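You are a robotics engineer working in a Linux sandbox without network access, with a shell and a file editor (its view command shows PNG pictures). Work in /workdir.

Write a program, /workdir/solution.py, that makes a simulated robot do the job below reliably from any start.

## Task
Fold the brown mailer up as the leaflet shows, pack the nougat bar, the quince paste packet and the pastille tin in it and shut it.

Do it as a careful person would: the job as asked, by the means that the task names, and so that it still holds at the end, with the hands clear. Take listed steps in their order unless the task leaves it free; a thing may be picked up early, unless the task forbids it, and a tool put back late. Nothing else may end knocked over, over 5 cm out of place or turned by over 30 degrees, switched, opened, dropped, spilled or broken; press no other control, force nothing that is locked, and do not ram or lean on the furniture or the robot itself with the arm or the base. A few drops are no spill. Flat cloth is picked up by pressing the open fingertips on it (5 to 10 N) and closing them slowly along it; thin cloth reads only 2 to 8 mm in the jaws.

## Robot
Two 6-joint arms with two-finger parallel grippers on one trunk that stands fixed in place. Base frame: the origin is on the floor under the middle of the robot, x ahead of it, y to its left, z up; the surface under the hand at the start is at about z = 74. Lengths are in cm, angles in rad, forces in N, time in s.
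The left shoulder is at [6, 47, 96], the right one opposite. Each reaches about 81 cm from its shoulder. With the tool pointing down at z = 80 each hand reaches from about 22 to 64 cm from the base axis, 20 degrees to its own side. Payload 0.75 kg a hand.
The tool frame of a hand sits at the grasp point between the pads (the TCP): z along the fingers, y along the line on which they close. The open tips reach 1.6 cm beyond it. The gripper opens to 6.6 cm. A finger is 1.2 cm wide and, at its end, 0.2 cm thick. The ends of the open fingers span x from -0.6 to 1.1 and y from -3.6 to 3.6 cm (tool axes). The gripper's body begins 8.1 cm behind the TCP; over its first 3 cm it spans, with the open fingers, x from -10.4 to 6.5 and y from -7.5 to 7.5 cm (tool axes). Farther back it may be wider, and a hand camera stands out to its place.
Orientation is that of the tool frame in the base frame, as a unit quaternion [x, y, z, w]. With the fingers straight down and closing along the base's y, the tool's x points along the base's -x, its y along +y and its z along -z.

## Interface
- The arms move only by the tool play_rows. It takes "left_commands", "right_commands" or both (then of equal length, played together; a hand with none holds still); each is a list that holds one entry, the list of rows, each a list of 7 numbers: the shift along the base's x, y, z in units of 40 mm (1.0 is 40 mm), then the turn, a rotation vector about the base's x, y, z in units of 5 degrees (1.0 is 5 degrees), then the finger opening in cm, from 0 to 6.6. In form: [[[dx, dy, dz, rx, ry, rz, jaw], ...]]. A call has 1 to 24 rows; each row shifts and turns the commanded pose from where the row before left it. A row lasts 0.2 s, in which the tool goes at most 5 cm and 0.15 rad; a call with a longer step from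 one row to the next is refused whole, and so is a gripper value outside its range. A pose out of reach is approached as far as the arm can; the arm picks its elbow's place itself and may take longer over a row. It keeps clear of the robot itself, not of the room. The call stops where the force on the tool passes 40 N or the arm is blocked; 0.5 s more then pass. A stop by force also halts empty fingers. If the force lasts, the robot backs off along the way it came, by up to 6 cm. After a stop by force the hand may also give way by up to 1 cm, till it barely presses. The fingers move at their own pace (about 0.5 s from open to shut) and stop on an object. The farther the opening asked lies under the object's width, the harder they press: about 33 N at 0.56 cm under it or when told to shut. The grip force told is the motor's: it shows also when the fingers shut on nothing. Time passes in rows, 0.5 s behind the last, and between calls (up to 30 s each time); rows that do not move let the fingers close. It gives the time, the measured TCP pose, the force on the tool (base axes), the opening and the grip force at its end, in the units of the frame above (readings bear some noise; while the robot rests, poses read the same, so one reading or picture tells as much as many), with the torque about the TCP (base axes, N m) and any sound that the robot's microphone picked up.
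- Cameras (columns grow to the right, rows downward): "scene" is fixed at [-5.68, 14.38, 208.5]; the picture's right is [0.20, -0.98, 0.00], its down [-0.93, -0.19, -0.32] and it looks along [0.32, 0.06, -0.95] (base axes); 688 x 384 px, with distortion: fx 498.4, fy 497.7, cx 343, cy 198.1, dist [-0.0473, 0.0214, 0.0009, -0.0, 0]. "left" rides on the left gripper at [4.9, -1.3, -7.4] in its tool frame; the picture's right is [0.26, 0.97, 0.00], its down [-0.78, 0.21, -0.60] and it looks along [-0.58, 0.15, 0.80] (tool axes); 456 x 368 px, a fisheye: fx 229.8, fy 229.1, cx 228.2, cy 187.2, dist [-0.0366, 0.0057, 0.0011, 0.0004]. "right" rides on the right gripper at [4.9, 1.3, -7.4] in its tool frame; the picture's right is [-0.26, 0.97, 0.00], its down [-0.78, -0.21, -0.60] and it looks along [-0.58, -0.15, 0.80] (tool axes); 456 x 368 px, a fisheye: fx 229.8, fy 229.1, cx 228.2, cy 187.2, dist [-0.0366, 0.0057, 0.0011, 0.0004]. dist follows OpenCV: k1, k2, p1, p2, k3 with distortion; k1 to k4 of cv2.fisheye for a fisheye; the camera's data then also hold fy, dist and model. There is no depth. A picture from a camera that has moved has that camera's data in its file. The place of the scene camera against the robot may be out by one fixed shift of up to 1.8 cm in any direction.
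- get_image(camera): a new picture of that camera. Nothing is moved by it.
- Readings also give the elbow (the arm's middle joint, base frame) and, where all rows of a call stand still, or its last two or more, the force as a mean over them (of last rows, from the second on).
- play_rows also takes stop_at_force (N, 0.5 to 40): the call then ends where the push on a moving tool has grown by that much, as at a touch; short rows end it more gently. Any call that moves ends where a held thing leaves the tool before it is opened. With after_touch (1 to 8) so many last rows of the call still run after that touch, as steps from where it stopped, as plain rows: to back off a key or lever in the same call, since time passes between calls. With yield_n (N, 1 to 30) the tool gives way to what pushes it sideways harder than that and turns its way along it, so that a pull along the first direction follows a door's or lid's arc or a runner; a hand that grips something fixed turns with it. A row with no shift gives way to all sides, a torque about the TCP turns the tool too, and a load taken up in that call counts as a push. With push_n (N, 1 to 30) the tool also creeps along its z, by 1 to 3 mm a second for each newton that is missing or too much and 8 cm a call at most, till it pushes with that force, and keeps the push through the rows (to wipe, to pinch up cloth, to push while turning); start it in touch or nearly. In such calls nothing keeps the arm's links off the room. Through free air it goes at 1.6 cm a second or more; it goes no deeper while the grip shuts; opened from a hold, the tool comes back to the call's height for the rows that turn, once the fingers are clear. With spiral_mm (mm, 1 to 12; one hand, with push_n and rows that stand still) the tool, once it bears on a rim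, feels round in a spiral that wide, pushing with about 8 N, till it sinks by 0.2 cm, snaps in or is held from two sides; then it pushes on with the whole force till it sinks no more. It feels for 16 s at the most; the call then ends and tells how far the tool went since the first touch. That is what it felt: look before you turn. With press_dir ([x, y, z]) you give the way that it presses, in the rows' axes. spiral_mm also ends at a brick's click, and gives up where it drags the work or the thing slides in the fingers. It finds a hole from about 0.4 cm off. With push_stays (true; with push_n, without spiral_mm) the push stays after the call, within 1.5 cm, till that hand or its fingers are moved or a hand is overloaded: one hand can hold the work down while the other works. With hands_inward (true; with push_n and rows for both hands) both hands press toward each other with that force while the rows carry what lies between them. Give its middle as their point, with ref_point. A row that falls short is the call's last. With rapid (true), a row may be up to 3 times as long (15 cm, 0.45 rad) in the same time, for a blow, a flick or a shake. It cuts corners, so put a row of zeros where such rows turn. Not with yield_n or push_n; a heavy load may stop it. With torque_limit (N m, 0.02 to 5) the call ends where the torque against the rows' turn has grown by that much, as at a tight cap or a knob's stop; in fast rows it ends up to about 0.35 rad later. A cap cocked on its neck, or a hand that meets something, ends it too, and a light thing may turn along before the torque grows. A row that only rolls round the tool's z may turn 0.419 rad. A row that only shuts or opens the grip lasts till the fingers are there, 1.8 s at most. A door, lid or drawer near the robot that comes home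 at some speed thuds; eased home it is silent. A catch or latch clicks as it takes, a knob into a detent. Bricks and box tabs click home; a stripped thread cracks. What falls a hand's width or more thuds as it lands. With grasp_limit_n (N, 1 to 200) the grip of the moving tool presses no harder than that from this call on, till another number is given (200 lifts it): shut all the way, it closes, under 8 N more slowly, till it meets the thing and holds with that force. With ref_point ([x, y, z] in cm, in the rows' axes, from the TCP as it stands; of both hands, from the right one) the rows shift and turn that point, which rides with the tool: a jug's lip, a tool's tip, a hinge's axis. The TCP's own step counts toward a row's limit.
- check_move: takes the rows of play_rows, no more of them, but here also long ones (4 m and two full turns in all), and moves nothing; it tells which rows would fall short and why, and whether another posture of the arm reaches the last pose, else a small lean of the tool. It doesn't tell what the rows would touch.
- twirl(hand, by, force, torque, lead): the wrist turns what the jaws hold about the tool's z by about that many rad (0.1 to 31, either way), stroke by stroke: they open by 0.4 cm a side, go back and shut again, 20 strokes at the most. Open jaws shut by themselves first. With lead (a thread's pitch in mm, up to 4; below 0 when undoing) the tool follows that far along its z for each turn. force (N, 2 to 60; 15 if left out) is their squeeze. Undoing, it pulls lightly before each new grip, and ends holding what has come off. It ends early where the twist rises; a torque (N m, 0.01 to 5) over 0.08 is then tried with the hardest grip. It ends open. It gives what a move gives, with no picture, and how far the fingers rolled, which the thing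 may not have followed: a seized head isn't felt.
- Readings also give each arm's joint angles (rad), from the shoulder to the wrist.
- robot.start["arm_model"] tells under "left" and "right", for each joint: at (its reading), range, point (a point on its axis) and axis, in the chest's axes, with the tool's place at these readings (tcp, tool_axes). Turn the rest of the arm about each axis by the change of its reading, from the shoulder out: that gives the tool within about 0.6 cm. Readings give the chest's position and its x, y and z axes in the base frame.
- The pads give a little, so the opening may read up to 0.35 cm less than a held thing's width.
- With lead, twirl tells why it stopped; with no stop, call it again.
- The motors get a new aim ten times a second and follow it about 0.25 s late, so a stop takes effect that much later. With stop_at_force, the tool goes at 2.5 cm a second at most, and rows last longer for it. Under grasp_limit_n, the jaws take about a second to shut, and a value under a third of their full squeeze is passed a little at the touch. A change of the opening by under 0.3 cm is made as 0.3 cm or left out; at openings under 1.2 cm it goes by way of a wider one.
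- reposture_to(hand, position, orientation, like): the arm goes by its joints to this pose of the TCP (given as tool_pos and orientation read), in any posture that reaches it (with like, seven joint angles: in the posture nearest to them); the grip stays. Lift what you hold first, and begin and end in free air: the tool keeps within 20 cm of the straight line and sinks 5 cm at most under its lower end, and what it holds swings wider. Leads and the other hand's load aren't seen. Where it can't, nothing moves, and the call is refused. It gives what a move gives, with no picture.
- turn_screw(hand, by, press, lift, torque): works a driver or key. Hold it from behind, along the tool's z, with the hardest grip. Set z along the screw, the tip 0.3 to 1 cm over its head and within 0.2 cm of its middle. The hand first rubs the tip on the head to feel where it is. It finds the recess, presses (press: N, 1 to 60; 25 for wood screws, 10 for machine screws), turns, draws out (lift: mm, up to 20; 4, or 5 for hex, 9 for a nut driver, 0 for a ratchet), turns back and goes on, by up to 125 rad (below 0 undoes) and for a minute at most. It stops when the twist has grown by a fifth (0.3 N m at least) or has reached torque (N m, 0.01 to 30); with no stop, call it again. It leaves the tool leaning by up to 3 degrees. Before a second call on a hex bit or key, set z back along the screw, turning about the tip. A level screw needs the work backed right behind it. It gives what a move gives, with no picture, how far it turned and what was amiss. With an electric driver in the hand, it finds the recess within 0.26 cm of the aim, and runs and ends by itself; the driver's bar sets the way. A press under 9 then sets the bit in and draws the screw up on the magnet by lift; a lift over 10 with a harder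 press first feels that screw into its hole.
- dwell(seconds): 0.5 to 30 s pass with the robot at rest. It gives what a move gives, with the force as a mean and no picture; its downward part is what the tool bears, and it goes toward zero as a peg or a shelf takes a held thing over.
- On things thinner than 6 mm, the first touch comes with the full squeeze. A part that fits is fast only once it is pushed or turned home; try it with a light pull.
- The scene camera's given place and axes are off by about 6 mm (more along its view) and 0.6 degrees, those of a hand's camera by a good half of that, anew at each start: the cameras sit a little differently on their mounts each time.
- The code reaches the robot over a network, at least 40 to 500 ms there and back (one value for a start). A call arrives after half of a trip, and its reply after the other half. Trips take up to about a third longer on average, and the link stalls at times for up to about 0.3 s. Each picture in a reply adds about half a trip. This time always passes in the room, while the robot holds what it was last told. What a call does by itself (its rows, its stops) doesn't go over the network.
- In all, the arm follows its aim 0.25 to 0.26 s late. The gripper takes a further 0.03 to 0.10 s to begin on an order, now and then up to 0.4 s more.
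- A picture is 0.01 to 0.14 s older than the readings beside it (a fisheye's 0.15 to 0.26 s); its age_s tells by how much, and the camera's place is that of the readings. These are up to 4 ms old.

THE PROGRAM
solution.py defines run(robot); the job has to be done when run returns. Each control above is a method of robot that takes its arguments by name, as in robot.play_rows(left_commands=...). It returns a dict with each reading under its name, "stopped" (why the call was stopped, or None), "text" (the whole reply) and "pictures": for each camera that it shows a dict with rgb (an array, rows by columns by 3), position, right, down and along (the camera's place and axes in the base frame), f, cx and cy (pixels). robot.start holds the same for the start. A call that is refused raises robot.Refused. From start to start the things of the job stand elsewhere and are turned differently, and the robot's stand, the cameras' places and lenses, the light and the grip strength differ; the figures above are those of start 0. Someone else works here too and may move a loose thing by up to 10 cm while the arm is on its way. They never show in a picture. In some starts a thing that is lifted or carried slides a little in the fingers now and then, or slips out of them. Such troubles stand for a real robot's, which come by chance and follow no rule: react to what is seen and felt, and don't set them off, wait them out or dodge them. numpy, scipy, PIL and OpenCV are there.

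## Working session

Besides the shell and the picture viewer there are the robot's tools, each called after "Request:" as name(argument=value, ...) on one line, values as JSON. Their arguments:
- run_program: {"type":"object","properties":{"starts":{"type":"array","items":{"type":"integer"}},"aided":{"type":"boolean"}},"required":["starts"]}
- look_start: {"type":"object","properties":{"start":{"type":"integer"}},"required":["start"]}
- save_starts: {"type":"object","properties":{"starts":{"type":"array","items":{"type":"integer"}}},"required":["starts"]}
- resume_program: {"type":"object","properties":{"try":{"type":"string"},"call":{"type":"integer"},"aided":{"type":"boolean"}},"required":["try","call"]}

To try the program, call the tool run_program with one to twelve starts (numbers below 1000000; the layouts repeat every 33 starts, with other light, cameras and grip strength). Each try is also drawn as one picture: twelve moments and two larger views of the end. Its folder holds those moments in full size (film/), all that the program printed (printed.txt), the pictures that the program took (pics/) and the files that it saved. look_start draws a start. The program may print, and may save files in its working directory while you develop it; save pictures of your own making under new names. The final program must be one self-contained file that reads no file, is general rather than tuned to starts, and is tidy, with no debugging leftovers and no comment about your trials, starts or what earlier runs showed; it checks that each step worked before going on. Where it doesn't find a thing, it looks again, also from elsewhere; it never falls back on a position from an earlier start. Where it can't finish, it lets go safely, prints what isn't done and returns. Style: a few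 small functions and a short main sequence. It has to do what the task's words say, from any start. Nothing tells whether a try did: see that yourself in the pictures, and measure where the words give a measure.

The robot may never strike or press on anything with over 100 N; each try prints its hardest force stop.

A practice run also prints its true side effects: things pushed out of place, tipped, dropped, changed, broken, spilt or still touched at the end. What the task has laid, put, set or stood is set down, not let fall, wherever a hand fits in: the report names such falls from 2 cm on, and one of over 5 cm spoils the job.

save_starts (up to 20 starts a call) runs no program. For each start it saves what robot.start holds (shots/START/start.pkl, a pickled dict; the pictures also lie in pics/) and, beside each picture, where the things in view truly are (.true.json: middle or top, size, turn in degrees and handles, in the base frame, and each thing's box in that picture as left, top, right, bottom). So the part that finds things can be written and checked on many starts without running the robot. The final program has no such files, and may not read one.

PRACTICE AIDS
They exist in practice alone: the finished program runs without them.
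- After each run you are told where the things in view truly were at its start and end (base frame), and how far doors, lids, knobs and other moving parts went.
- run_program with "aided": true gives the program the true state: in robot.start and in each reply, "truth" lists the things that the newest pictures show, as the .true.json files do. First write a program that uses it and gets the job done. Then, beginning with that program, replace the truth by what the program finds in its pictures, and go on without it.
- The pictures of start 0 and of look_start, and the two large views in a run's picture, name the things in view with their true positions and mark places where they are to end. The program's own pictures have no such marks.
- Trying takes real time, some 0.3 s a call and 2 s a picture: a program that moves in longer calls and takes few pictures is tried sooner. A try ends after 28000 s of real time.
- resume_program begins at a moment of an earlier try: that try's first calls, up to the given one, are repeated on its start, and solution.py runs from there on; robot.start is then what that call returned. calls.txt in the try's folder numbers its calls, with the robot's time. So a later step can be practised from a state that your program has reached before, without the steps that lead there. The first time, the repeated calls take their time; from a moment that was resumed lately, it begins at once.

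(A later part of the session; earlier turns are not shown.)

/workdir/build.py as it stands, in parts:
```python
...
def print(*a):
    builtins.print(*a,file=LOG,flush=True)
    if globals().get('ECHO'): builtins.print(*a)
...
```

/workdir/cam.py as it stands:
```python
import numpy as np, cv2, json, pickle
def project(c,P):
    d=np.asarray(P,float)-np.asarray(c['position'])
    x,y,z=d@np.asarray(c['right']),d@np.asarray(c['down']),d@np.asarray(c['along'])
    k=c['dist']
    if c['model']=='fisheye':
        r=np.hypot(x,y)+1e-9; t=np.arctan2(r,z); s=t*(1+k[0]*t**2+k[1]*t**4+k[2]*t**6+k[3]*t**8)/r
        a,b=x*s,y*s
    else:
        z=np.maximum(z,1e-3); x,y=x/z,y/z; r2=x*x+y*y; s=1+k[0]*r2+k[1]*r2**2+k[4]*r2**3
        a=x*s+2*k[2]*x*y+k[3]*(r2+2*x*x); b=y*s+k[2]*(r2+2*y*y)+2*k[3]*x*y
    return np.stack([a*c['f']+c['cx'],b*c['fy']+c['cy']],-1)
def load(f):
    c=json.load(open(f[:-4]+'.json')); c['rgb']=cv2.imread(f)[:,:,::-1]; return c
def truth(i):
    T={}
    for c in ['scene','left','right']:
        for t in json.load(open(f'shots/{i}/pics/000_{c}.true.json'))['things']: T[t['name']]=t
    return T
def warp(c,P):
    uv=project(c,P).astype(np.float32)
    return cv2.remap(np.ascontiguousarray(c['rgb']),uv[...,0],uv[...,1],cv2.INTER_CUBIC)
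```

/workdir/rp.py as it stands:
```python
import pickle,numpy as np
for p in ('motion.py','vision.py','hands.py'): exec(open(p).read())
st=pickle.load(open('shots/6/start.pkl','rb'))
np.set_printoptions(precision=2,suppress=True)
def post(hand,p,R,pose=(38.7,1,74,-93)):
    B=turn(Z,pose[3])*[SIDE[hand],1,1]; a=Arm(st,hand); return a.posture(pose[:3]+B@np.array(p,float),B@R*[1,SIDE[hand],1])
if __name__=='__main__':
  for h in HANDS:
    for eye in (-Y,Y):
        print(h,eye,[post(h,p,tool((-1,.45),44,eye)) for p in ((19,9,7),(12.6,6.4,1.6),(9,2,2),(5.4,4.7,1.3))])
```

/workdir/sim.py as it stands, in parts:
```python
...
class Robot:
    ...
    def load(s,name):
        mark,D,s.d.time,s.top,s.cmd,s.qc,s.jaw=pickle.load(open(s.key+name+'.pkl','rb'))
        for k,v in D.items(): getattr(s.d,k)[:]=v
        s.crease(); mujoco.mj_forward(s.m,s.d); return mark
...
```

```bash
cd /workdir; sed -n 1,300p steps.py
```

```text
FLAT = {**dict.fromkeys(CREASES, 0.0), 'pose': np.zeros(4)}


def ramp(a, *knots):
    """Interpolate in a table whose first column is a."""
    return [np.interp(a, [k[0] for k in knots], column) for column in list(zip(*knots))[1:]]


def riding(panel, point, R, angles):
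    """Where a point and axes given on the flat blank go when the creases take these angles."""
    S, t = fold({**FLAT, **angles})[panel]
    return S @ point + t, S @ R


def achieve(b, what, step, hand, least={}, now={}, tries=3):
    """Repeat a step till it ends well and the creases are seen beyond `least`; `now` is where it should leave them."""
    for b.again in range(tries):
        print('--', what, b.again, round(b.t))  #dev
        try:
            step(b, hand)
            fault = None
        except Failed as why:
            fault = why
            b.show('fault', hand, peek=True)  #dev
            b.back_off()
        free = [h for h in HANDS if not b.holds(h)]
        b.away(*free)
        b.look(*free, now=now)
        b.show('out', hand)  #dev
        if not fault and all(b.x[name] > angle for name, angle in least.items()):
            return
        print(f'{what}: {fault or "not far enough"}')
    raise Failed(f'could not {what}')


def seek(b, name):
    """Where a good lies; if no camera shows it, the hands look from above the table."""
    for spot in (None, (36, 28), (44, 14), (28, 20)):
        if spot:
            b.travel({h: [(np.array([spot[0], -SIDE[h] * spot[1], TABLE + 24]), tool((0, SIDE[h]), 15, -X), 6.6)] for h in HANDS})
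        found = [f for camera in ('scene', *HANDS) if (f := find_good(b.view(camera), b.x, name))]
        if found:
            return min(found, key=lambda f: f[2])[:2]
    raise Failed(f'the {name} is not to be seen')


def choose_grip(b, *places):
    """A hand, and its axes at each place (middle, turn), for holding a good across its width as upright as can be."""
    for tilt in (0, 12, -12, 25, -25, 40, -40):
        for hand in sorted(HANDS, key=lambda h: SIDE[h] * places[0][0][1]):
            options = [[R for R in (turn(Z, yaw + flip) @ tool((1, 0), tilt, X) for flip in (0, 180))
                        if all(b.arm[hand].fits(middle + z * Z, R) for z in (0, 15 - middle[2] + TABLE))]
                       for middle, yaw in places]
            if all(options):
                return hand, *(min(Rs, key=lambda R: np.abs((middle + BULK @ R.T)[:, 0] - 38).max())
                               for Rs, (middle, _) in zip(options, places))
    raise Failed('a good is out of reach')


def pick_up(b, name, middle, turned, goal, yaw):
    """Close in on a good and grip it; gives the hand, and its axes for the goal."""
    for leeway in (1, 1, 1.5, 2.5):
        middle = np.r_[middle[:2], TABLE + 0.45]
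        hand, R, S = choose_grip(b, (middle, turned), (goal, yaw))
        b.aside(OTHER[hand])
        b.travel({hand: [(middle + 14.5 * Z, R, 6.6), (middle + 8 * Z,)]})
        seen = find_good(b.view(hand), b.x, name)
        print('  good', name, hand, middle[:2], round(turned), seen and (seen[0][:2], round(seen[1]), round(float(seen[2]), 1)), b.truth.get(name, {}).get('centre'), b.truth.get(name, {}).get('yaw'))  #dev
        if seen and seen[2] < leeway and apart(seen[0], middle) < 3 and abs(off := (seen[1] - turned + 90) % 180 - 90) < 12:
            middle[:2] = seen[0][:2]
            b.move({hand: [(middle + 4 * Z, turn(Z, off) @ R), (middle,)]}, step=1.5, rest=1, stop_at_force=25)
            b.grip(hand, 0, grasp_limit_n=7, rest=4)
            b.show(f'gripped {b.arm[hand].opening}', hand)  #dev
            b.move({hand: [(middle + 2 * Z,), (middle + 9.5 * Z,)]}, free=True)
            return hand, S
        b.move({hand: [(middle + 14.5 * Z,)]}, free=True)
        middle, turned = seen[:2] if seen else seek(b, name)
    raise Failed(f'the {name} could not be made out')


def carry(b, name, goal, yaw):
    """Take a good to a goal, coming in low from the side, and fetch it again if it gets lost on the way."""
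    goal = goal + 0.55 * Z
    for _ in range(6):
        middle, turned = seek(b, name)
        if apart(middle, goal) < 5:
            return
        try:
            hand, S = pick_up(b, name, middle, turned, goal, yaw)
            arm, above = b.arm[hand], np.r_[goal[:2], TABLE + 10]
            if arm.opening > 1:
                b.travel({hand: [(np.r_[goal[0], -SIDE[hand] * max(21, abs(goal[1])), above[2]], S, 0)]})
            if arm.opening > 1:
                b.move({hand: [(above,)]}, rest=1, free=True)
            if held := arm.opening > 1:
                b.move({hand: [(goal + 2.5 * Z,), (goal,)]}, step=1.5, rest=1, may_stop=True)
            b.grip(hand, GOODS[name][1] + 0.9, grasp_limit_n=200, rest=1)
            b.show(f'set {held} {b.truth.get(name, {}).get("centre")} {goal}', hand)  #dev
            b.move({hand: [(np.r_[arm.aim[0][:2], TABLE + 15],)]}, free=True)
            if held:
                return
            print(f'the {name} is not in the fingers')
        except Failed as why:
            print(why)
            b.back_off()
    raise Failed(f'could not carry the {name}')


def clear_room(b):
    """Move the goods that lie where the blank is to go."""
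    for name in GOODS:
        middle, _ = seek(b, name)
        if -29 < middle[1] < 29:
            carry(b, name, np.array([48.5, -23, TABLE]), 0)


def pressing(b, hand, pose, spot):
    """The waypoint that puts the shut fingers on a spot of the blank at this pose, leaning as the reach asks."""
    tip = pose[:3] + turn(Z, pose[3]) @ (SIDE[hand] * spot[0], spot[1], 0.4)
    out = (tip - b.arm[hand].points[0])[:2]
    return tip, tool(out, *ramp(np.linalg.norm(out), (28, -20), (44, 0), (56, 20), (68, 45)), -X), 0


def drag(b, goal):
    """Slide the blank toward a pose, with a fingertip on each side of it."""
    for share in (1.08, 0.5, 0.25):
        poses = np.linspace(b.x['pose'], b.x['pose'] + share * (goal - b.x['pose']), 6)
        spots = {h: next((s for s in ((14, 0), (12, 9), (11, 18.5), (19, 0), (12, -9))
                          if all(b.arm[h].fits(*pressing(b, h, p, s)[:2]) for p in poses[[0, -1]])), None) for h in HANDS}
        if all(spots.values()):
            break
    else:
        raise Failed('the blank is out of reach')
    print('  drag', share, spots, b.x['pose'])  #dev
    paths = {h: [pressing(b, h, p, spots[h]) for p in poses] for h in HANDS}
    b.away(*filter(b.holds, HANDS))
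    b.travel({h: [(p[0][0] + 8 * Z, p[0][1], 0), (p[0][0] + 2 * Z,)] for h, p in paths.items()})
    b.move({h: [(p[0][0] + 0.6 * Z,), p[0], (*p[0], -6 * Z), *((*w, 3.5 * unit(p[-1][0] - p[0][0]) - 6 * Z) for w in p)]
            for h, p in paths.items()}, step=1.5, rest=1, may_stop=True)
    tips = {h: b.arm[h].pose()[0] for h in HANDS}
    b.x['pose'] = min(poses, key=lambda p: sum(apart(pressing(b, h, p, spots[h])[0], tips[h]) for h in HANDS))
    b.move({h: [(p, None, None, 0 * Z), (p + 2 * Z,), (p + 10 * Z, None, 6.6)] for h, p in tips.items()}, free=True, may_stop=True)
    b.look(*HANDS)


def slide(b, goal):
    """Slide the box to a pose by a finished side wall."""
    hand = b.latched[0]
    steady(b, hand)
    b.go(hand, (None, None, None, 0 * Z))
    b.x['pose'] = goal
    b.go(hand, ((9, -0.5, 3), ASTRIDE), step=1.5, rest=1)
    b.let_go(hand)
    b.away(*HANDS)
    b.look(*HANDS)


def shift(b, goal):
    """Bring the mailer to a pose."""
    for _ in range(2 if b.latched else 6):
        if np.all(np.abs(b.x['pose'] - goal) < (0.8, 1.2, 1, 2.5)):
            return
        (slide if b.latched else drag)(b, goal)
    if np.any(np.abs(b.x['pose'] - goal) > (2, 3, 1, 6)):
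        raise Failed('the mailer does not slide into place')


def lay_out(b, _):
    """Make room, and bring the blank to where both hands reach it."""
    b.calibrate()
    clear_room(b)
    b.away(*HANDS)
    b.look(*HANDS)
    shift(b, FIRST)
    b.calibrate()


def lift_edge(b, hand, edge, out, lean, top, squeeze, press, slide=0.5):
    """Crease a flat panel: one fingertip presses at the crease, the other nips the free edge, and the hand rolls up."""
    out = np.array([*out, 0.0])
    edge, axis = np.array([*edge, 0.55 * np.sin(np.radians(lean))]), np.cross(out, Z)
    along = axis * np.sign(axis @ (-1, 1, 0))
    R = tool(along[:2], lean, -along)

    def outer(d, z, a):
        return finger(edge + d * out + z * Z, turn(axis, a) @ R, 6.6, out)

    b.away(OTHER[hand])
    b.fly(hand, outer(1, 6, -5), outer(0.7, 1.5, -5))
    b.look(hand)
    b.go(hand, outer(0.7, 0.8, -6), outer(0.7, 0, -6), (None, None, None, -2 * Z), outer(-slide, 0, -5), step=0.5, grasp_limit_n=squeeze)
    edge += out * min(0, (b.at(hand) - outer(0, 0, -5)[0]) @ out)
    b.go(hand, (*outer(-0.3, 0, -3), -9 * Z), (None, None, 6.2), angle=0.03, rest=2)
    b.log('shut', hand, edge, out)  #dev
    push = -np.clip(9 + press - b.arm[hand].force[2], 4, 24) * Z
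    b.go(hand, (None, None, None, push), *[(*finger(edge - 6.6 * out + CARD * Z, turn(axis, a) @ R, 6.3, -out)[:2], 4)
                                           for a in (0, 1.5, 3, 6, top)], angle=0.05, may_stop=True)
    b.log(f'top {squeeze} {press}', hand, edge, out, True)  #dev
    if b.arm[hand].opening > 4.8:
        b.go(hand, (None, None, None, 0.5 * push), may_stop=True)
        b.grip(hand, 6.6, grasp_limit_n=200)
    p = b.at(hand)
    b.go(hand, (None, None, None, 0 * Z), (p + 0.2 * out + 0.5 * Z,))
    if press > 22:                          # card clings to a fingertip that has pressed so hard
        b.hold(OTHER[hand], 4, 1, tool((-1, 0), 38), 16)
    b.go(hand, (p + 0.5 * out + 2 * Z,), (p + 2 * out + 6 * Z, None, 6.6), free=True, grasp_limit_n=200)
    b.away(hand)
    b.away(OTHER[hand])


def crease_flap(b, hand):
    shift(b, FIRST if hand == 'left' else SECOND)
    lift_edge(b, hand, (22.92, 0), (1, 0), 8, 44, *((5, 20), (6, 21), (4, 18))[b.again % 3])


def crease_wing(b, hand):
    shift(b, FIRST)
    lift_edge(b, hand, (13.9, 18.3), (1, 0), 36, 36, *((4, 18), (6, 21), (5, 18))[b.again % 3])


def crease_front(b, hand):
    shift(b, SECOND)
    lift_edge(b, hand, (6, -12.1), (0, -1), 30, 42, *((12, 26), (14, 26), (12, 23), (16, 28))[b.again % 4], 0.8)


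def fold_front(b, hand):
    """Get a finger under the front wall and fold it far over, so that it springs back to upright."""
    def behind(a):
        r, low, tilt, jaw = ramp(a, (8, 6.1, 0.3, 8, 6.6), (20, 6.1, 1.2, 8, 6.6), (45, 6.2, 1.3, 8, 6.6), (70, 5.6, 0.3, 10, 5),
                                 (110, 5, 0, 15, 3), (150, 5.3, 0, 15, 2.2))
        p = polar(r, a) + polar(CARD / 2, a - 90) - (0, low)
        return finger((3.5, -5.65 - p[0], p[1] + CARD / 2), turn(Y, 27) @ tool((0, 1), tilt, X), jaw, -Y)

    if b.x['front'] < 9:
        achieve(b, 'crease the front wall', crease_front, hand, {'front': 9}, {'front': 16}, 7)
    shift(b, SECOND)
    b.hold(OTHER[hand], -0.3, 2.6, tool((-1, 0), 38), 20)
    start = 8 if b.x['front'] < 45 else b.x['front'] - 20
    p, R, jaw = behind(start)
    b.fly(hand, (p + (0, -1.1, 7), R, jaw), (p + (0, -1.1, 1.5),))
    b.go(hand, (p - 1.1 * Y,), *map(behind, np.linspace(start, 95, 8)), step=1.2)
    b.show('front 95', hand, peek=True)  #dev
    top = b.pick(153, 155)
    b.go(hand, *map(behind, np.linspace(95, top, 6)), (None, None, None, (0, 2.5, -5)), step=1, rest=3, may_stop=True)
    b.show(f'front max {top}', hand, peek=True)  #dev
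    b.wait(14)
    b.go(hand, (None, None, None, 0 * Z), *map(behind, (130, 105, 80)), step=2)
    b.away(*HANDS)


GRIP = np.array([10.2, 16.3, CARD / 2]), turn(Z, 10) @ tool((-1, 0), 90)    # on the wing


def carried(back, lid, wing):
    return riding('right wing', *GRIP, {'back': back, 'lid': lid, 'right wing': wing})


def take_wing(b, hand):
    """Pinch a wing, which stands a little off the table or, after a try that fell short, in the air."""
    p, R = carried(0, 0, 40)

    def under(u, z):
        return finger((u, p[1] + (u - p[0]) * R[1, 2] / R[0, 2], z), R, 6.6, X)

    if b.x['back'] < 12:
        b.fly(hand, under(15.4, 4), under(14.9, 1.6))
        b.go(hand, under(14.6, 0.5), under(13.2, 0.5), under(p[0] + 0.6, 0.9), step=0.9)
        b.go(hand, (p, R, 0), step=0.7, rest=2)
    else:
        p, R = carried(b.x['back'], b.x['lid'], max(25, b.x[hand + ' wing']))
        b.fly(hand, (p - 7 * R[:, 2], R, 6))
        b.go(hand, (p,), step=1.5)
        b.grip(hand, 0, rest=2)
    b.show(f'pinch {b.arm[hand].opening}', hand)  #dev
    b.check_pinch(hand, 'wing')


def fold_back(b, hand):
    """Carry the lid forward by its wing, which folds the back wall far over."""
    if b.x['back'] < 12 and b.x[hand + ' wing'] < 7:
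        achieve(b, 'crease a wing', crease_wing, hand, {hand + ' wing': 8}, {hand + ' wing': 15}, 6)
    shift(b, SECOND)
    b.hold(OTHER[hand], -3, -2.2, tool((-0.6, 1), 15, Y), 22)
    b.look(hand)
    take_wing(b, hand)
    knots = (0, 0, 40), (50, 0, 28), (68, 0, 20), (88, -8, -15), (107, -36, 3), (136, -82, 10)
    b.go(hand, *[carried(a, *ramp(a, *knots)) for a in np.linspace(max(0, b.x['back']), 136, 15)],
         (None, None, None, (0, -2, -6)), step=1.5, rest=3, may_stop=True)
    b.show('back max', hand, peek=True)  #dev
    b.wait(12)
    b.go(hand, (*carried(120, -72, 10), None, 0 * Z), carried(104, -58, 10), carried(88, -42, 10), step=2)
    b.let_go(hand, 4.5)
    b.away(*HANDS)


ASTRIDE = tool((0, 1), 22)                  # one finger on each side of a side wall


def steady(b, hand):
    """Keep the box on the table with this hand: by its side wall once that is finished, else by the bottom."""
```

```bash
cd /workdir; sed -n 300,600p steps.py; cat dev.py exp.py mk.py
```

```text
    """Keep the box on the table with this hand: by its side wall once that is finished, else by the bottom."""
    if b.holds(hand):
        return
    if hand in b.latched:
        b.fly(hand, ((9, -3.5, 10.5), ASTRIDE, 4), ((9, -2.3, 7.5),))
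        b.go(hand, ((9, -0.5, 3),), step=1.5)
        b.grip(hand, 0, rest=1)
        b.check_pinch(hand, 'side wall')
        b.go(hand, (None, None, None, -17 * Z), rest=1, may_stop=True)
    else:
        b.hold(hand, 3.6, -2.2, tool((-1, 0), 28, X))
    b.show(f'steady {b.arm[hand].opening}', hand)  #dev
    b.look(OTHER[hand])


def fold_ears(b, hand):
    """Sweep the ears of one side inward with the shut fingers; w is 1 at the back and -1 at the front."""
    def behind(a):
        r, z = ramp(a, (30, 3.6, 1.6), (80, 3.6, 2.2), (160, 3.1, 1.3))
        p = polar(r, a) + polar(0.7 if a < 60 else 0.35, a - 90)
        return (9 + p[0], w * (5.65 - p[1]), z), tool((-1, 0.2 + 0.2 * w), 45, (0, -1, 0.3 + 0.3 * w)), 0

    shift(b, SECOND)
    steady(b, OTHER[hand])
    for w, wall in ((1, 'back'), (-1, 'front')):
        ear = b.x[f'{hand} {wall} ear']
        if ear < 78:
            v = w * (8 + 4 / np.tan(np.radians(b.x[wall] - 4)) - 0.09 * min(0, ear))
            b.fly(hand, ((18, v, 8), *behind(0)[1:]), ((16.5, v, 2),))
            b.go(hand, ((12.6, v, 1.6),), *map(behind, np.linspace(0, 170, 15)), step=1.5, rest=1, may_stop=True)
            b.show('ear', hand, peek=True, at=(5, 0, 3), zoom=1.4)  #dev
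            b.go(hand, behind(145), behind(120), behind(90), ((14, w * 2.5, 2.5),), ((19, w * 2.5, 6),), free=True)


def on_flap(outer, bend, along):
    """A place (u, z) on the outside of the inner wall, `along` from its crease."""
    return ((9.33, CARD / 2) + polar(6.51, outer) + polar(0.66, outer + bend / 2) + polar(along, outer + bend)
            + polar(CARD / 2, outer + bend - 90))


def round_wall(r, a):
    """The waypoint that puts the shut fingertips at this distance and angle from the outer wall's crease."""
    u, z = polar(r, a)
    return (9.5 + u, 0, z + CARD / 2), tool((-1, 0), 48), 0


def raise_wall(b, hand):
    """Get under the flap's edge and swing it up; then push the outer wall itself upright, and let it spring back."""
    steady(b, OTHER[hand])
    chord = np.linalg.norm(on_flap(0, b.x[hand + ' top'] + b.x[hand + ' inner'], 6.42) - (9.5, 0))
    arc = [round_wall(chord - d, a) for d, a in ((0.6, 2.5), (1.2, 10), (1.6, 22), (2, 36), (2.3, 50), (2.4, 65), (2.4, 80))]
    b.fly(hand, round_wall(18, 40))
    b.fly(hand, round_wall(17, 15), round_wall(16, 7))
    b.go(hand, round_wall(14.5, 2.3), *arc, step=1)
    b.show('swung', hand, peek=True)  #dev
    b.go(hand, round_wall(11, 60), round_wall(11.5, 30), round_wall(9, 11), round_wall(7, 12))
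    b.go(hand, *[round_wall(5.5, a) for a in (17, 30, 45, 60, 75, 88, 97)], step=1.1, may_stop=True)
    b.show('pushed', hand, peek=True)  #dev
    b.go(hand, round_wall(5.6, 80), round_wall(5.6, 55), round_wall(12, 35), free=True)


def hold_front(b, hand):
    """Pinch the front wall from above, stand it upright and press the box on the table with it."""
    def grip(off, a):
        R = turn(X, 90) @ tool((-1, 0), 12, X)
        return riding('front', (2, -9.4, CARD / 2) - off * R[:, 2], R, {'front': a})

    a = (b.x['front'] + 90) / 2
    b.fly(hand, (*grip(10, a), 4.5), grip(5, a))
    b.go(hand, grip(0, a), step=1.5)
    b.grip(hand, 0, rest=2)
    b.check_pinch(hand, 'front wall')
    b.go(hand, (*grip(0, 93), None, -14 * Z), rest=1)
    b.show('front held', hand, peek=True)  #dev


def hold_back(b, hand):
    """Pinch the back wall from the side, across its flat ear, and stand it upright."""
    def grip(off, a):
        R = turn(X, -90) @ tool((-1, 0), 54, X)
        return riding('back', (7.6, 8.5, CARD / 2) - off * R[:, 2] * (1.2, 0.7, 0), R, {'back': a})

    a = b.x['back']
    p, R = grip(8, a)
    b.fly(hand, (p + (2, 0, 4), R, 5), (p,))
    b.go(hand, grip(0, a), step=1.5)
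    b.grip(hand, 0, rest=2)
    b.check_pinch(hand, 'back wall')
    b.go(hand, (None, None, None, -5 * Z), (*grip(0, (a + 90) / 2), None, -9 * Z), grip(0, 91), angle=0.07, rest=2)
    b.show('upright', hand, peek=True, eye=(-18, -40, 30), at=(-9, 0, 6))  #dev


def square_up(b, hand):
    """Have this hand hold the back wall upright; the other keeps the box in place meanwhile."""
    b.away(*HANDS)
    b.look(*HANDS)
    hold_front(b, OTHER[hand])
    b.look(hand, now={'front': 90})
    hold_back(b, hand)
    b.let_go(OTHER[hand])
    b.away(OTHER[hand])
    b.look(OTHER[hand], now={'front': 86, 'back': 91})


def tips(P, Q):
    """The waypoint that puts the inner fingertip at P and the outer at Q, both given as (u, z)."""
    d = np.subtract(Q, P)
    tilt = np.degrees(np.arctan2(-d[1], d[0]))
    v, lean = ramp(tilt, (5, -0.5, 22), (28, 0, 0))
    return (P[0] + d[0] / 2, v, P[1] + d[1] / 2), turn(Y, tilt) @ tool((0, 1), lean), np.hypot(*d)


def roll(b, hand):
    """Carry the flap up, over and down with one finger while the other backs the outer wall; work the tabs to their slots."""
    path = [*(round_wall(5.7, a) for a in (55, 70, 86)), tips((10, 7.6), (10.6, 5.8))]
    for bend, along, z in ((45, 3, 5.8), (70, 3, 5.2), (95, 3, 4.7), (120, 3.5, 4), (148, 4.6, 2.9)):
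        path.append(tips(on_flap(88, bend, along), polar(z, 88) + (9.5, CARD / 2)))
    b.fly(hand, round_wall(18, 40))
    b.fly(hand, round_wall(18, 22), round_wall(15, 9))
    b.go(hand, round_wall(9, 11), round_wall(7, 12), round_wall(5.6, 20), round_wall(5.6, 35), step=1.5)
    b.go(hand, *path, step=0.7, may_stop=True)
    b.state_of('rolled', hand, True)  #dev
    b.wait(b.pick(0.5, 6, 6, 0.5))
    b.go(hand, ((9, -0.5, 3.1), turn(Y, -3) @ ASTRIDE, 1.2), step=0.4, angle=0.03, may_stop=True)
    b.state_of('near', hand)  #dev
    b.grip(hand, 0, grasp_limit_n=8, rest=1)
    b.go(hand, ((9, -0.5, 2.4), None, None, -13 * Z), step=0.4, may_stop=True)
    b.state_of('wiped', hand)  #dev
    b.go(hand, ((9.5, -0.5, 2.2), turn(Y, -15) @ ASTRIDE), angle=0.04, rest=4, grasp_limit_n=200, may_stop=True)
    b.state_of('turned', hand)  #dev
    b.let_go(hand, 3.2)
    b.state_of('off', hand, True)  #dev


def press_wall(b, hand, u, v, force):
    """Lay the shut fingers across the top of a side wall, with their tips at u and v, and press."""
    b.fly(hand, ((u + 1, v, 11), tool((-1, 0), 48), 0), ((u, v, 8.2),))
    b.go(hand, ((u, v, 6.3), None, None, -force * Z), step=0.7, rest=2, may_stop=True)
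    b.state_of('pressed', hand)  #dev


def latch(b, hand):
    """Roll a side wall over its ears, and press till the tabs are heard to click."""
    if not b.again:
        b.heard = ''
    if b.latched:
        steady(b, OTHER[hand])
    else:
        square_up(b, OTHER[hand])
    for _ in range(3):
        roll(b, hand)
        press_wall(b, hand, 7.2, 0, 14)
        b.go(hand, (None, None, None, 0 * Z), ((9, 0, 11),), free=True)
        if 'click' in b.heard:
            b.latched.append(hand)
            b.x.update({'front': 89, 'back': 89, **{f'{hand} {n}': 90 for n in ('front ear', 'back ear', 'outer', 'top', 'inner')}})
            return
    raise Failed('the tabs do not click')


def fold_side(b, hand):
    ears = {f'{hand} {wall} ear': 85 for wall in ('front', 'back')}
    achieve(b, f'fold the {hand} ears', fold_ears, hand, dict.fromkeys(ears, 74), ears, 4)
    achieve(b, f'raise the {hand} wall', raise_wall, hand, {hand + ' outer': 38}, {hand + ' outer': 53, hand + ' inner': 25}, 4)
    achieve(b, f'latch the {hand} wall', latch, hand)
    if len(b.latched) == 1:
        b.let_go(OTHER[hand])
        b.away(*HANDS)
        b.look(*HANDS)


def draw_near(b, hand):
    """Slide the finished tray to where the hands reach round its lid."""
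    if b.holds(hand):
        slide(b, THIRD)
    shift(b, THIRD)


def pack(b):
    for layer, name in enumerate(('nougat bar', 'quince paste packet', 'pastille tin')):
        b.look()
        carry(b, name, b.x['pose'][:3] + b.axes('right') @ (0, 0.2, CARD + layer * THICK), b.x['pose'][3])
    b.away(*HANDS)
    b.look(*HANDS, now={'lid': -44})
    b.show('packed', 'left')  #dev


WING = np.array([8.25, 20.1, CARD / 2]), X, frame(turn(Z, 20) @ -X, -Z)     # of each of the lid's flaps: a point of
TUCK = np.array([3, 23.1, CARD / 2]), Y, frame(turn(Z, -45) @ -Y, Z)        # its crease, the way out, the tool's axes
UPRIGHT = -11                               # the lid's angle while its flaps are folded


def on_lid(flap, out, front, back, lid=UPRIGHT):
    """The waypoint that puts the fingertips this far out from a flap's crease and before the lid."""
    crease, way, R = flap
    return *riding('lid', crease + out * way + (front + back) / 2 * Z, R, {'back': 90, 'lid': lid}), front - back


def hold_lid(b, hand):
    """Pinch the lid across its wing, and stand it up."""
    lid = b.x['lid']
    b.fly(hand, on_lid(WING, 9, 3.3, -3.3, lid))
    b.go(hand, on_lid(WING, -2, 3.3, -3.3, lid), step=2)
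    b.grip(hand, 0, rest=1)
    b.check_pinch(hand, 'lid')
    b.go(hand, (None, None, None, -3 * Z), *(on_lid(WING, -2, 0, 0, a) for a in np.linspace(lid, UPRIGHT, 4)),
         (None, None, None, -12 * Z), step=1.5, rest=1, may_stop=True)
    b.show(f'lid held {b.arm[hand].opening}', hand, peek=True, **LIDVIEW)  #dev


def bend_flap(b, hand, flap, radius, top):
    """Swing a flap forward with one finger, while the other stays behind the lid."""
    def behind(a):
        return on_lid(flap, *(polar(radius, a) + polar(CARD / 2, a - 90)), -0.6)

    b.fly(hand, on_lid(flap, 10, -2, -2))
    b.go(hand, on_lid(flap, radius, -2, -2), *map(behind, np.linspace(0, top, 10)), step=1.3, may_stop=True)


def fold_wing(b, hand):
    """Fold a wing flat on the lid and keep the two pinched."""
    bend_flap(b, hand, WING, 3.6, 150)
    b.grip(hand, 0, rest=2)
    b.show(f'wing {b.arm[hand].opening}', hand, peek=True, **LIDVIEW)  #dev
    b.check_pinch(hand, 'folded wing', 0.33)


def fold_flaps(b, hand):
    """Crease both wings and the tuck, and then the lid itself, so that it stands forward."""
    other = OTHER[hand]
    hold_lid(b, hand)
    fold_wing(b, other)
    b.go(other, (None, None, None, -12 * Z), may_stop=True)
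    b.let_go(hand, 5)
    b.go(hand, on_lid(WING, 10, 2.5, -2.5), free=True)
    fold_wing(b, hand)
    b.wait(12)
    b.let_go(hand, 6)
    bend_flap(b, hand, TUCK, 4.4, 110)
    b.show('tuck', hand, peek=True, **LIDVIEW)  #dev
    b.go(hand, on_lid(TUCK, 3, 3, -0.6), on_lid(TUCK, 8, 3, -0.6), free=True)
    b.away(hand)
    b.go(other, (None, None, None, -3 * Z), *(on_lid(WING, -2, 0, 0, a) for a in np.linspace(UPRIGHT, 52, 6)), may_stop=True)
    b.wait(5)
    b.show('forward', other, peek=True, **LIDVIEW)  #dev
    b.go(other, on_lid(WING, -2, 0, 0, 35), on_lid(WING, -2, 0, 0, 18))
    b.let_go(other, 6)


def wedge(lid, tuck, off=0):
    """The waypoint that puts one fingertip on the lid and the other on its tuck."""
    place = fold({**FLAT, 'back': 89, 'lid': lid, 'tuck': tuck})
    P, Q = (place[n][0] @ (3, v, 0) + place[n][1] for n, v in (('lid', 20.1), ('tuck', 26.4)))
    R = turn(Q - P, *ramp(lid, (5, -55), (55, -10))) @ frame(np.cross(X, Q - P), Q - P)
    return (P + Q) / 2 - off * R[:, 2], R, np.linalg.norm(Q - P)


def pressing_lid(lid, pitch):
    """The waypoint that puts the rear one of the open fingers on the lid."""
    point, _ = riding('lid', (3, 20.1, 0), np.eye(3), {'back': 90, 'lid': lid})
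    return finger(point, turn(X, pitch) @ tool((-1, 0), 10, X), 6, Y)


def tuck_in(b, hand):
    """Lower the lid with its tuck bent far enough to pass inside the front wall, and press it home."""
    lid, tuck, bent = b.x['lid'], b.x['tuck'], 122 + 5 * b.again
    press_wall(b, OTHER[hand], 7.7, -2.5, 15)
    if b.at(OTHER[hand])[2] < 5.8:
        raise Failed('the finger missed the side wall')
    b.look(hand)
    b.fly(hand, wedge(lid, tuck, 6))
    b.go(hand, wedge(lid, tuck, 1), *(wedge(a, tuck) for a in np.linspace(lid, max(lid, 44), 7)),
         *(wedge(max(lid, 45), a) for a in np.linspace(tuck, bent, 4)), step=1.2, may_stop=True)
    b.show('wedged', hand, peek=True, **LIDVIEW)  #dev
    b.go(hand, wedge(57, bent), wedge(66, bent), step=1, may_stop=True)
    b.show('lid 66', hand, peek=True, **LIDVIEW)  #dev
    b.go(OTHER[hand], (None, None, None, 0 * Z), ((13, -2.5, 10),), free=True)
    b.go(hand, pressing_lid(68, 25), pressing_lid(80, 18), pressing_lid(91, 10), (None, None, None, -7 * Z), step=1, may_stop=True)
    b.show('home', hand, peek=True, **LIDVIEW)  #dev
    b.wait(12)
    b.away(*HANDS)
LIDVIEW = dict(eye=(30, -30, 32), at=(0, 2, 10), zoom=1.1)  #dev
import builtins, pickle, copy, base64, zlib
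np.set_printoptions(suppress=True,precision=2,linewidth=200)
LOCAL='PAR' in globals()
LOG=open('log.txt','w')
def print(*a):
    builtins.print(*a,file=LOG,flush=True)
    if globals().get('ECHO'): builtins.print(*a)
SHORT={'front':'F','back':'B','lid':'lid','tuck':'tuck'}
for s_,S_ in (('left','L'),('right','R')):
    for a_,b_ in (('outer','o'),('top','t'),('inner','i'),('front ear','fe'),('back ear','be'),('wing','w')): SHORT[s_+' '+a_]=S_+b_
def crease_name(n): return n[13:].replace('wall top','top').replace(' wall','').replace(' flap','').replace('lid wing','wing')
def devify(Base):
  class Dev(Base):
    def __init__(s,robot):
        s.truth={}; s.fresh=set(); s.t=0; s.calls=0; s.shots=[]; s.looks=[]; s.lags=[]; s.marks={}; s.stops=0; s.take(robot.start); s.model={k:robot.start.get(k) for k in robot.start if k not in('pictures','truth')}; super().__init__(robot)
    def take(s,rep):
        s.fresh=set()
        for t in rep.get('truth',[]) or []: s.truth[t['name']]=t; s.fresh.add(t['name'])
    def note(s,rep):
        super().note(rep); s.last={k:np.array(v) for k,v in rep.items() if k.endswith('torque')}; s.take(rep); s.t=rep['time_s']; s.calls+=1
        x=[l for l in rep['text'].split('\n') if l and not l.startswith(('left_','right_','chest','time_s','left joints','right joints','stopped','stops so far','left hand out','right hand out','scene','picture'))]
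        if x: print('TEXT',x)
        if 'out of reach' in rep['text']: print('TEXT',[l for l in rep['text'].split('\n') if 'out of reach' in l])
    def move(s,paths,**k):
        t0={h:s.arm[h].told for h in paths}; free=k.pop('free',False); super().move(paths,**k)
        for h in paths if free else ():
            a=s.arm[h]; t=a.told; d=dict(h=h,t=s.t,q=a.q,told=t,way=a.way,run=a.goal-a.turned); a.settle(); s.lags.append({**d,'new':a.told})
    def ang(s): return {crease_name(n):t['now'] for n,t in s.truth.items() if 'now' in t}
    def pose(s): m=s.truth['brown mailer']; return np.array([*m['centre'][:2],74,m['yaw']])
    def cheat(s): s.x.update(s.ang())
    def picture(s,c):
        rep=s.robot.get_image(camera=c); s.calls+=1; s.take(rep); s.heard+=rep['text']
        return rep['pictures'][c]
    def view(s,c):
        v=super().view(c)
        if not LOCAL:
            s.shots.append(dict(cam=c,pic={**v.data,'rgb':cv2.imencode('.png',np.asarray(v.data['rgb']))[1]},q=getattr(v,'q',None),opening=getattr(v,'opening',None),x=dict(s.x),ang=s.ang(),fresh={crease_name(n) for n in s.fresh},truth=dict(s.truth),t=s.t,tag=getattr(s,'tag','')))
        return v
    def mark(s,name):
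        d={k:v for k,v in s.__dict__.items() if k not in('robot','arm','shots','marks','lags','looks')}; d['heard']=''
        s.marks[name]=copy.deepcopy(dict(job=d,arm={h:a.__dict__ for h,a in s.arm.items()})); print('==',name,s.calls,round(s.t))
        if LOCAL: s.robot.store(name,s.marks[name])
    @classmethod
    def restore(cls,robot,mark):
        s=cls.__new__(cls); s.__dict__.update(mark['job']); s.robot=robot; s.shots=[]; s.looks=[]; s.lags=[]; s.marks={}; s.arm={}; s.stops=0
        for h,d in mark['arm'].items(): s.arm[h]=Arm.__new__(Arm); s.arm[h].__dict__.update(d); 'goal' in d or s.arm[h].forget()
        return s
    def dump(s): pickle.dump(dict(model=s.model,shots=s.shots,lags=s.lags,looks=s.looks),open('views.pkl','wb')); pickle.dump(s.marks,open('marks.pkl','wb'))
    def state(s):
        m=s.truth.get('brown mailer')
        if not m: return ''
        d=(s.x['pose']-s.pose()-s.bias)[[0,1,3]]; out=[]; said=s.__dict__.setdefault('said',{})
        for n,t in s.truth.items():
            if 'now' in t and abs(t['now']-said.get(n,0))>2.5: said[n]=t['now']; out.append(f"{SHORT[crease_name(n)]}={t['now']:.0f}")
        return (f"box{d.round(1)}" if (abs(d)>[.35,.35,1.5]).any() else '')+('t%.0f '%m['tilt'] if m['tilt']>1.5 else ' ')+' '.join(out)
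    def show(s,tag,h,snap=True,peek=False,**kw):
        a=s.arm[h]; s.tag=tag
        if peek and not LOCAL: s.view('scene')
        e=s.at(h)-s.aim(h); F=a.force@s.axes(h); print(tag,h[0],*(['e',e.round(1)] if abs(e).max()>.35 else []),*(['F',F.round()] if abs(F).max()>13 else []),s.state())
        if snap and LOCAL: s.robot.snap(tag,**kw)
  return Dev
def play(Job,robot,STEPS):
    R=globals().get('RESUME') if LOCAL or robot.start['time_s']>1 else None; names=[n for n,_ in STEPS]; last=globals().get('LAST') or names[-1]
    b=Job.restore(robot,R[1]) if R else Job(robot)
    try:
        for name,step in STEPS[names.index(R[0]) if R else 0:names.index(last)+1]: b.mark(name); step(b)
        b.mark((names+['last'])[names.index(last)+1])
        print('DONE',{SHORT[k]:v for k,v in b.ang().items()})
    except Failed as e: print('FAILED',e); b.show('failed','right',peek=True); b.back_off()
    except Exception:
        import traceback; print(traceback.format_exc())
    finally: print('time',b.t); b.dump()
class Job(devify(Hands)):
    bias=np.zeros(4); seed=0; said={}
    def look(s,*cams,now={}):
        k=len(s.shots); prior=dict(s.x)
        if not LOCAL: s.picture('scene')
        s.cheat(); n=super().look(*cams); d=s.x['pose']-s.pose()-s.bias; print('  look',n,d[[0,1,3]])
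        if not LOCAL: s.looks.append(dict(shots=list(range(k,len(s.shots))),prior=prior,now=now,bias=s.bias,t=s.t,pose=s.pose(),ang=s.ang()))
        if np.abs(d[:2]).max()>.6 or abs(d[3])>2.5: s.x['pose']=s.pose()+s.bias; print('  LOST',d)
    def calibrate(b):
        super().calibrate(); b.bias = b.x['pose'] - b.pose(); b.seed = b.seed or int(abs(b.bias[3]) * 1e4); print('calib', b.bias, np.degrees(b.x['left joints']), np.degrees(b.x['right joints']))
    def state_of(s,tag,h,peek=False):
        s.said={k:v for k,v in s.said.items() if h+' wall top' not in k and h+' inner' not in k}; s.show(f'{tag} {s.arm[h].opening} z{s.at(h)[2]:.1f}',h,peek,peek)
    def order(s,*V): i=PAR.get('var',0) if LOCAL else s.seed; return [V[(i+j)%len(V)] for j in range(len(V))]
    def pick(s,*V): return s.order(*V)[0]
    def log(s,tag,hand,edge,out,snap=False):
        a=s.arm[hand]; R=s.axes(hand).T@a.pose()[1]; y=R[:,1]*np.sign(R[:,1]@out); o=s.at(hand)+y*a.opening/2-edge
        print('  ',tag,'jaw',a.opening,'out %.2f z %.2f'%(o@out,o[2]),'F',(a.force@s.axes(hand)).round(),s.state())
        if snap and LOCAL: s.robot.snap(tag)
def sides(b):
    achieve(b, 'crease the left flap', crease_flap, 'left', {'left inner': 10}, {'left inner': 19}, 6)
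    achieve(b, 'crease a wing', crease_wing, 'right', {'right wing': 8}, {'right wing': 15}, 6)
    achieve(b, 'crease the right flap', crease_flap, 'right', {'right inner': 10}, {'right inner': 19}, 6)
STEPS=[('place',lambda b:achieve(b, 'lay the blank out', lay_out, 'right')),('sides',sides),
 ('front',lambda b:achieve(b, 'fold the front wall', fold_front, 'right', {'front': 80}, {'front': 87, 'left front ear': -14, 'right front ear': -14})),
 ('back',lambda b:achieve(b, 'fold the back wall', fold_back, 'right', {'back': 62}, {'back': 72, 'lid': -44, 'right wing': 5})),
 ('right',lambda b:fold_side(b,'right')),('left',lambda b:fold_side(b,'left')),('near',lambda b:achieve(b, 'draw the tray near', draw_near, 'right')),('pack',pack),
 ('flaps',lambda b:achieve(b, 'fold the flaps of the lid', fold_flaps, 'left', {'tuck': 35}, {'lid': 12, 'tuck': 55, 'left wing': 103, 'right wing': 103})),
 ('shut',lambda b:achieve(b, 'shut the lid', tuck_in, 'left', {'lid': 82}, {'lid': 90, 'tuck': 88}, 4))]
def run(robot): play(Job,robot,STEPS)
if LOCAL and PAR.get('yaw'): SECOND[3]=PAR['yaw']
"""python mk.py [RUN STEP] [to=STEP] [NAME=val]: write solution.py (dev build), to be resumed from that run's mark"""
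import sys,pickle,base64,zlib
a=[x for x in sys.argv[1:] if '=' not in x]; kw=dict(x.split('=') for x in sys.argv[1:] if '=' in x)
name=kw.pop('as',a[1] if a else None)
src='\n\n'.join(open(p).read() for p in open('parts').read().split())+f"\nLAST={kw.pop('to',None)!r}\n"+''.join(f'{k}={v}\n' for k,v in kw.items())
if a:
    m=pickle.load(open(f'runs/{a[0]}/marks.pkl','rb'))[a[1]]; print('resume at call',m['job']['calls'],'t',m['job']['t'])
    src+=f"RESUME={name!r},pickle.loads(zlib.decompress(base64.b64decode({base64.b64encode(zlib.compress(pickle.dumps(m)))!r})))\n"
open('solution.py','w').write(src)
```

```bash
cd /workdir; cat vt2.py | head -60; ls runs | grep -E '^04[12]'; ls -la runs/042_start17 | head -20; cat sv.py; nproc; free -g
```

```text
exec(open('rp.py').read().split("if __name__")[0])
from cam import truth
import time
for i in range(33):
    st=pickle.load(open(f'shots/{i}/start.pkl','rb')); T=truth(i); x=unknown(); t=time.time()
    V=[View(c,st['pictures'][c],None if c=='scene' else Arm(st,c),grey(st['pictures'][c])) for c in ('scene','left','right')]
    m=T['brown mailer']; p=find_blank(V,x); line=f"{i:2} blank {(p-[*m['centre'][:2],74,m['yaw']])[[0,1,3]].round(1)}".ljust(28)
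    for n in GOODS:
        F=[(f,v.name) for v in V if (f:=find_good(v,x,n))]
        if not F: line+=' | none'.ljust(30); continue
        f,c=min(F,key=lambda a:a[0][2]); d=f[0][:2]-T[n]['centre'][:2]; worst=max(np.hypot(*(g[0][:2]-T[n]['centre'][:2])) for g,_ in F)
        line+=f" | {c[0]} {d[0]:4.1f} {d[1]:4.1f} {(f[1]-T[n]['yaw']+90)%180-90:3.0f} q{f[2]:.1f} w{worst:.0f}".ljust(30)
    print(line,round(time.time()-t,1))
041_start0
041_start11
041_start12
041_start13
041_start14
041_start15
041_start2
041_start3
041_start5
041_start6
041_start8
041_start9
042_start16
042_start17
042_start18
042_start19
042_start20
042_start21
042_start22
042_start23
042_start24
042_start25
042_start27
042_start28
total 52140
drwxr-xr-x   4 agent agent     4096 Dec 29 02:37 .
drwxr-xr-x 116 agent agent     4096 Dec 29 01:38 ..
-rw-r--r--   1 agent agent    11146 Jan  1  1970 calls.txt
drwxr-xr-x   2 agent agent     4096 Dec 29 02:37 film
-rw-r--r--   1 agent agent  1326715 Jan  1  1970 film.png
-rw-r--r--   1 agent agent     6630 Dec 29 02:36 log.txt
-rw-r--r--   1 agent agent   141413 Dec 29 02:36 marks.pkl
drwxr-xr-x   2 agent agent    20480 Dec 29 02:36 pics
-rw-r--r--   1 agent agent        0 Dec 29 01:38 printed.txt
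-rw-r--r--   1 agent agent    65801 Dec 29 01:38 solution.py
-rw-r--r--   1 agent agent 51797564 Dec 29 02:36 views.pkl
"""python sv.py RUN t0 t1 [cams] [n]: montage of the views taken in that time span"""
import sys,pickle
exec(open('rp.py').read().split("if __name__")[0])
ims=[]
for run in sys.argv[1].split(','):
  D=pickle.load(open(f'runs/{run}/views.pkl','rb')); cams=sys.argv[4] if len(sys.argv)>4 else 's'; last=None
  for s in D['shots']:
    if float(sys.argv[2])<=s['t']<=float(sys.argv[3]) and s['cam'][0] in cams:
        im=cv2.imdecode(s['pic']['rgb'],1)
        if s['cam']=='scene':
            v=View('scene',{**s['pic'],'rgb':im}); c=v.camera(s['x']); m=np.array([*s['truth']['brown mailer']['centre'][:2],78]); p=v.project(c,m); r=int(s['pic']['f']*30/np.linalg.norm(m-c[0]))
            im=cv2.resize(cv2.getRectSubPix(im,(2*r,int(1.6*r)),tuple(map(float,p))),(456,368),interpolation=cv2.INTER_CUBIC)
        im=(255*(im[:,:,::-1]/255.)**.7).astype(np.uint8).copy(); cv2.putText(im,f"{run[-2:]} {s['t']:.0f} {s['tag'][:14]}",(3,14),0,.5,(0,0,255),1); ims.append(im)
n=int(sys.argv[5]) if len(sys.argv)>5 else 4; ims=ims[:3*n]; ims+=[ims[0]*0]*(-len(ims)%n)
cv2.imwrite('tmp/a.png',np.vstack([np.hstack(ims[k:k+n]) for k in range(0,len(ims),n)]))
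2
               total        used        free      shared  buff/cache   available
Mem:               3           0           3           0           0           3
Swap:              0           0           0
```

```bash
cd /workdir; cat rp.py | head -40; python - <<'E'
import pickle,numpy as np
np.set_printoptions(suppress=True,precision=1,linewidth=200)
D=pickle.load(open('runs/042_start19/views.pkl','rb'))
for i,l in enumerate(D['looks']):
    ch={k:round(v) for k,v in l['ang'].items() if abs(v-l['prior'][k])>4}
    print(i,round(l['t']),''.join(D['shots'][k]['cam'][0] for k in l['shots']),(l['pose']+l['bias']-l['prior']['pose'])[[0,1,3]],l['now'],'|',ch)
E
```

```text
import pickle,numpy as np
for p in ('motion.py','vision.py','hands.py'): exec(open(p).read())
st=pickle.load(open('shots/6/start.pkl','rb'))
np.set_printoptions(precision=2,suppress=True)
def post(hand,p,R,pose=(38.7,1,74,-93)):
    B=turn(Z,pose[3])*[SIDE[hand],1,1]; a=Arm(st,hand); return a.posture(pose[:3]+B@np.array(p,float),B@R*[1,SIDE[hand],1])
if __name__=='__main__':
  for h in HANDS:
    for eye in (-Y,Y):
        print(h,eye,[post(h,p,tool((-1,.45),44,eye)) for p in ((19,9,7),(12.6,6.4,1.6),(9,2,2),(5.4,4.7,1.3))])
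0 63 slr [0. 0. 0.] {} | {}
1 73 slr [1.4 1.2 9.1] {} | {}
2 79 slr [ 0.9 -0.2  2.1] {} | {}
3 98 slr [0. 0. 0.] {} | {}
4 101 sl [ 0.1  0.2 -0.1] {} | {}
5 119 slr [ 0.  -0.6 -0.2] {'left inner': 19} | {'left inner': 20}
6 126 slr [0.  0.4 1.1] {} | {}
7 134 sr [0.1 0.1 0.2] {} | {}
8 152 slr [0.1 0.6 2.5] {'right wing': 15} | {'right wing': 15}
9 161 slr [-1.2  0.2 -4.2] {} | {}
10 168 slr [-0.6  0.4 -3.3] {} | {}
11 173 sr [ 0.1  0.3 -0.6] {} | {}
12 191 slr [-0.2  0.9  1.9] {'right inner': 19} | {'right inner': 18}
13 199 slr [-0.   0.6  0.9] {} | {}
14 208 sr [0.1 0.3 0.4] {} | {}
15 234 slr [0.9 0.  1.8] {'front': 16} | {}
16 239 sr [0.1 0.3 0.4] {} | {}
17 266 slr [ 0.1 -0.1  0.6] {'front': 16} | {'front': 16}
18 274 slr [0.6 0.4 1.1] {} | {}
19 314 slr [ 0.3  0.4 -0.2] {'front': 87, 'left front ear': -14, 'right front ear': -14} | {'right front ear': -20, 'front': 89, 'left front ear': -20}
20 323 sr [ 0.   0.3 -0.4] {} | {'front': 80}
21 364 slr [-0.1  0.  -5.3] {'back': 72, 'lid': -44, 'right wing': 5} | {'back': 71, 'right wing': 2, 'lid': -40}
22 371 slr [ 0.3  0.3 -1.3] {} | {}
23 379 sr [ 0. -0.  0.] {} | {}
24 404 sr [-0.1  0.5  0.3] {'right front ear': 85, 'right back ear': 85} | {'right front ear': 81, 'front': 85, 'right back ear': 86, 'back': 64}
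25 426 sr [-0.   0.5  0.4] {'right outer': 53, 'right inner': 25} | {'right outer': 42}
26 432 slr [-0.   0.5  0.2] {} | {}
27 442 sl [-0.3  0.   1.1] {'front': 90} | {'right front ear': 88, 'front': 92}
28 463 sr [0.  0.  0.2] {'front': 86, 'back': 91} | {'back': 92, 'lid': -29, 'left wing': 12}
29 502 sr [-0.3  0.4  1. ] {} | {}
30 514 slr [-0.  -0.   2.5] {} | {'lid': -39, 'left wing': 1}
31 522 sl [0.1 0.2 0. ] {} | {}
32 532 slr [-0.   0.1  1. ] {} | {}
33 539 sl [0.  0.1 0. ] {} | {}
34 563 sl [-0.2 -0.4  1.4] {'left front ear': 85, 'left back ear': 85} | {'left front ear': 84, 'left back ear': 84}
35 584 sl [ 0.1 -0.1 -0.4] {'left outer': 53, 'left inner': 25} | {'left outer': 42, 'left front ear': 90, 'left back ear': 90}
36 622 sl [ 0.1 -0.1 -0.9] {} | {}
37 633 slr [0.1 0.  0. ] {} | {}
38 633 slr [0.  0.1 0.4] {} | {}
39 633 s [0.  0.1 0.3] {} | {}
40 669 s [0.  0.1 0.2] {} | {}
41 707 s [0.  0.1 0.3] {} | {}
42 751 slr [-0.   0.   0.2] {'lid': -44} | {}
43 839 slr [ 0.6 -0.8 -1.8] {'lid': 12, 'tuck': 55, 'left wing': 103, 'right wing': 103} | {'right wing': 104, 'lid': 12, 'left wing': 103, 'tuck': 57}
44 844 sl [-0.   0.2  0.7] {} | {}
45 880 slr [ 0.4  0.3 -0.7] {'lid': 90, 'tuck': 88} | {'lid': 91, 'tuck': 88}
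```

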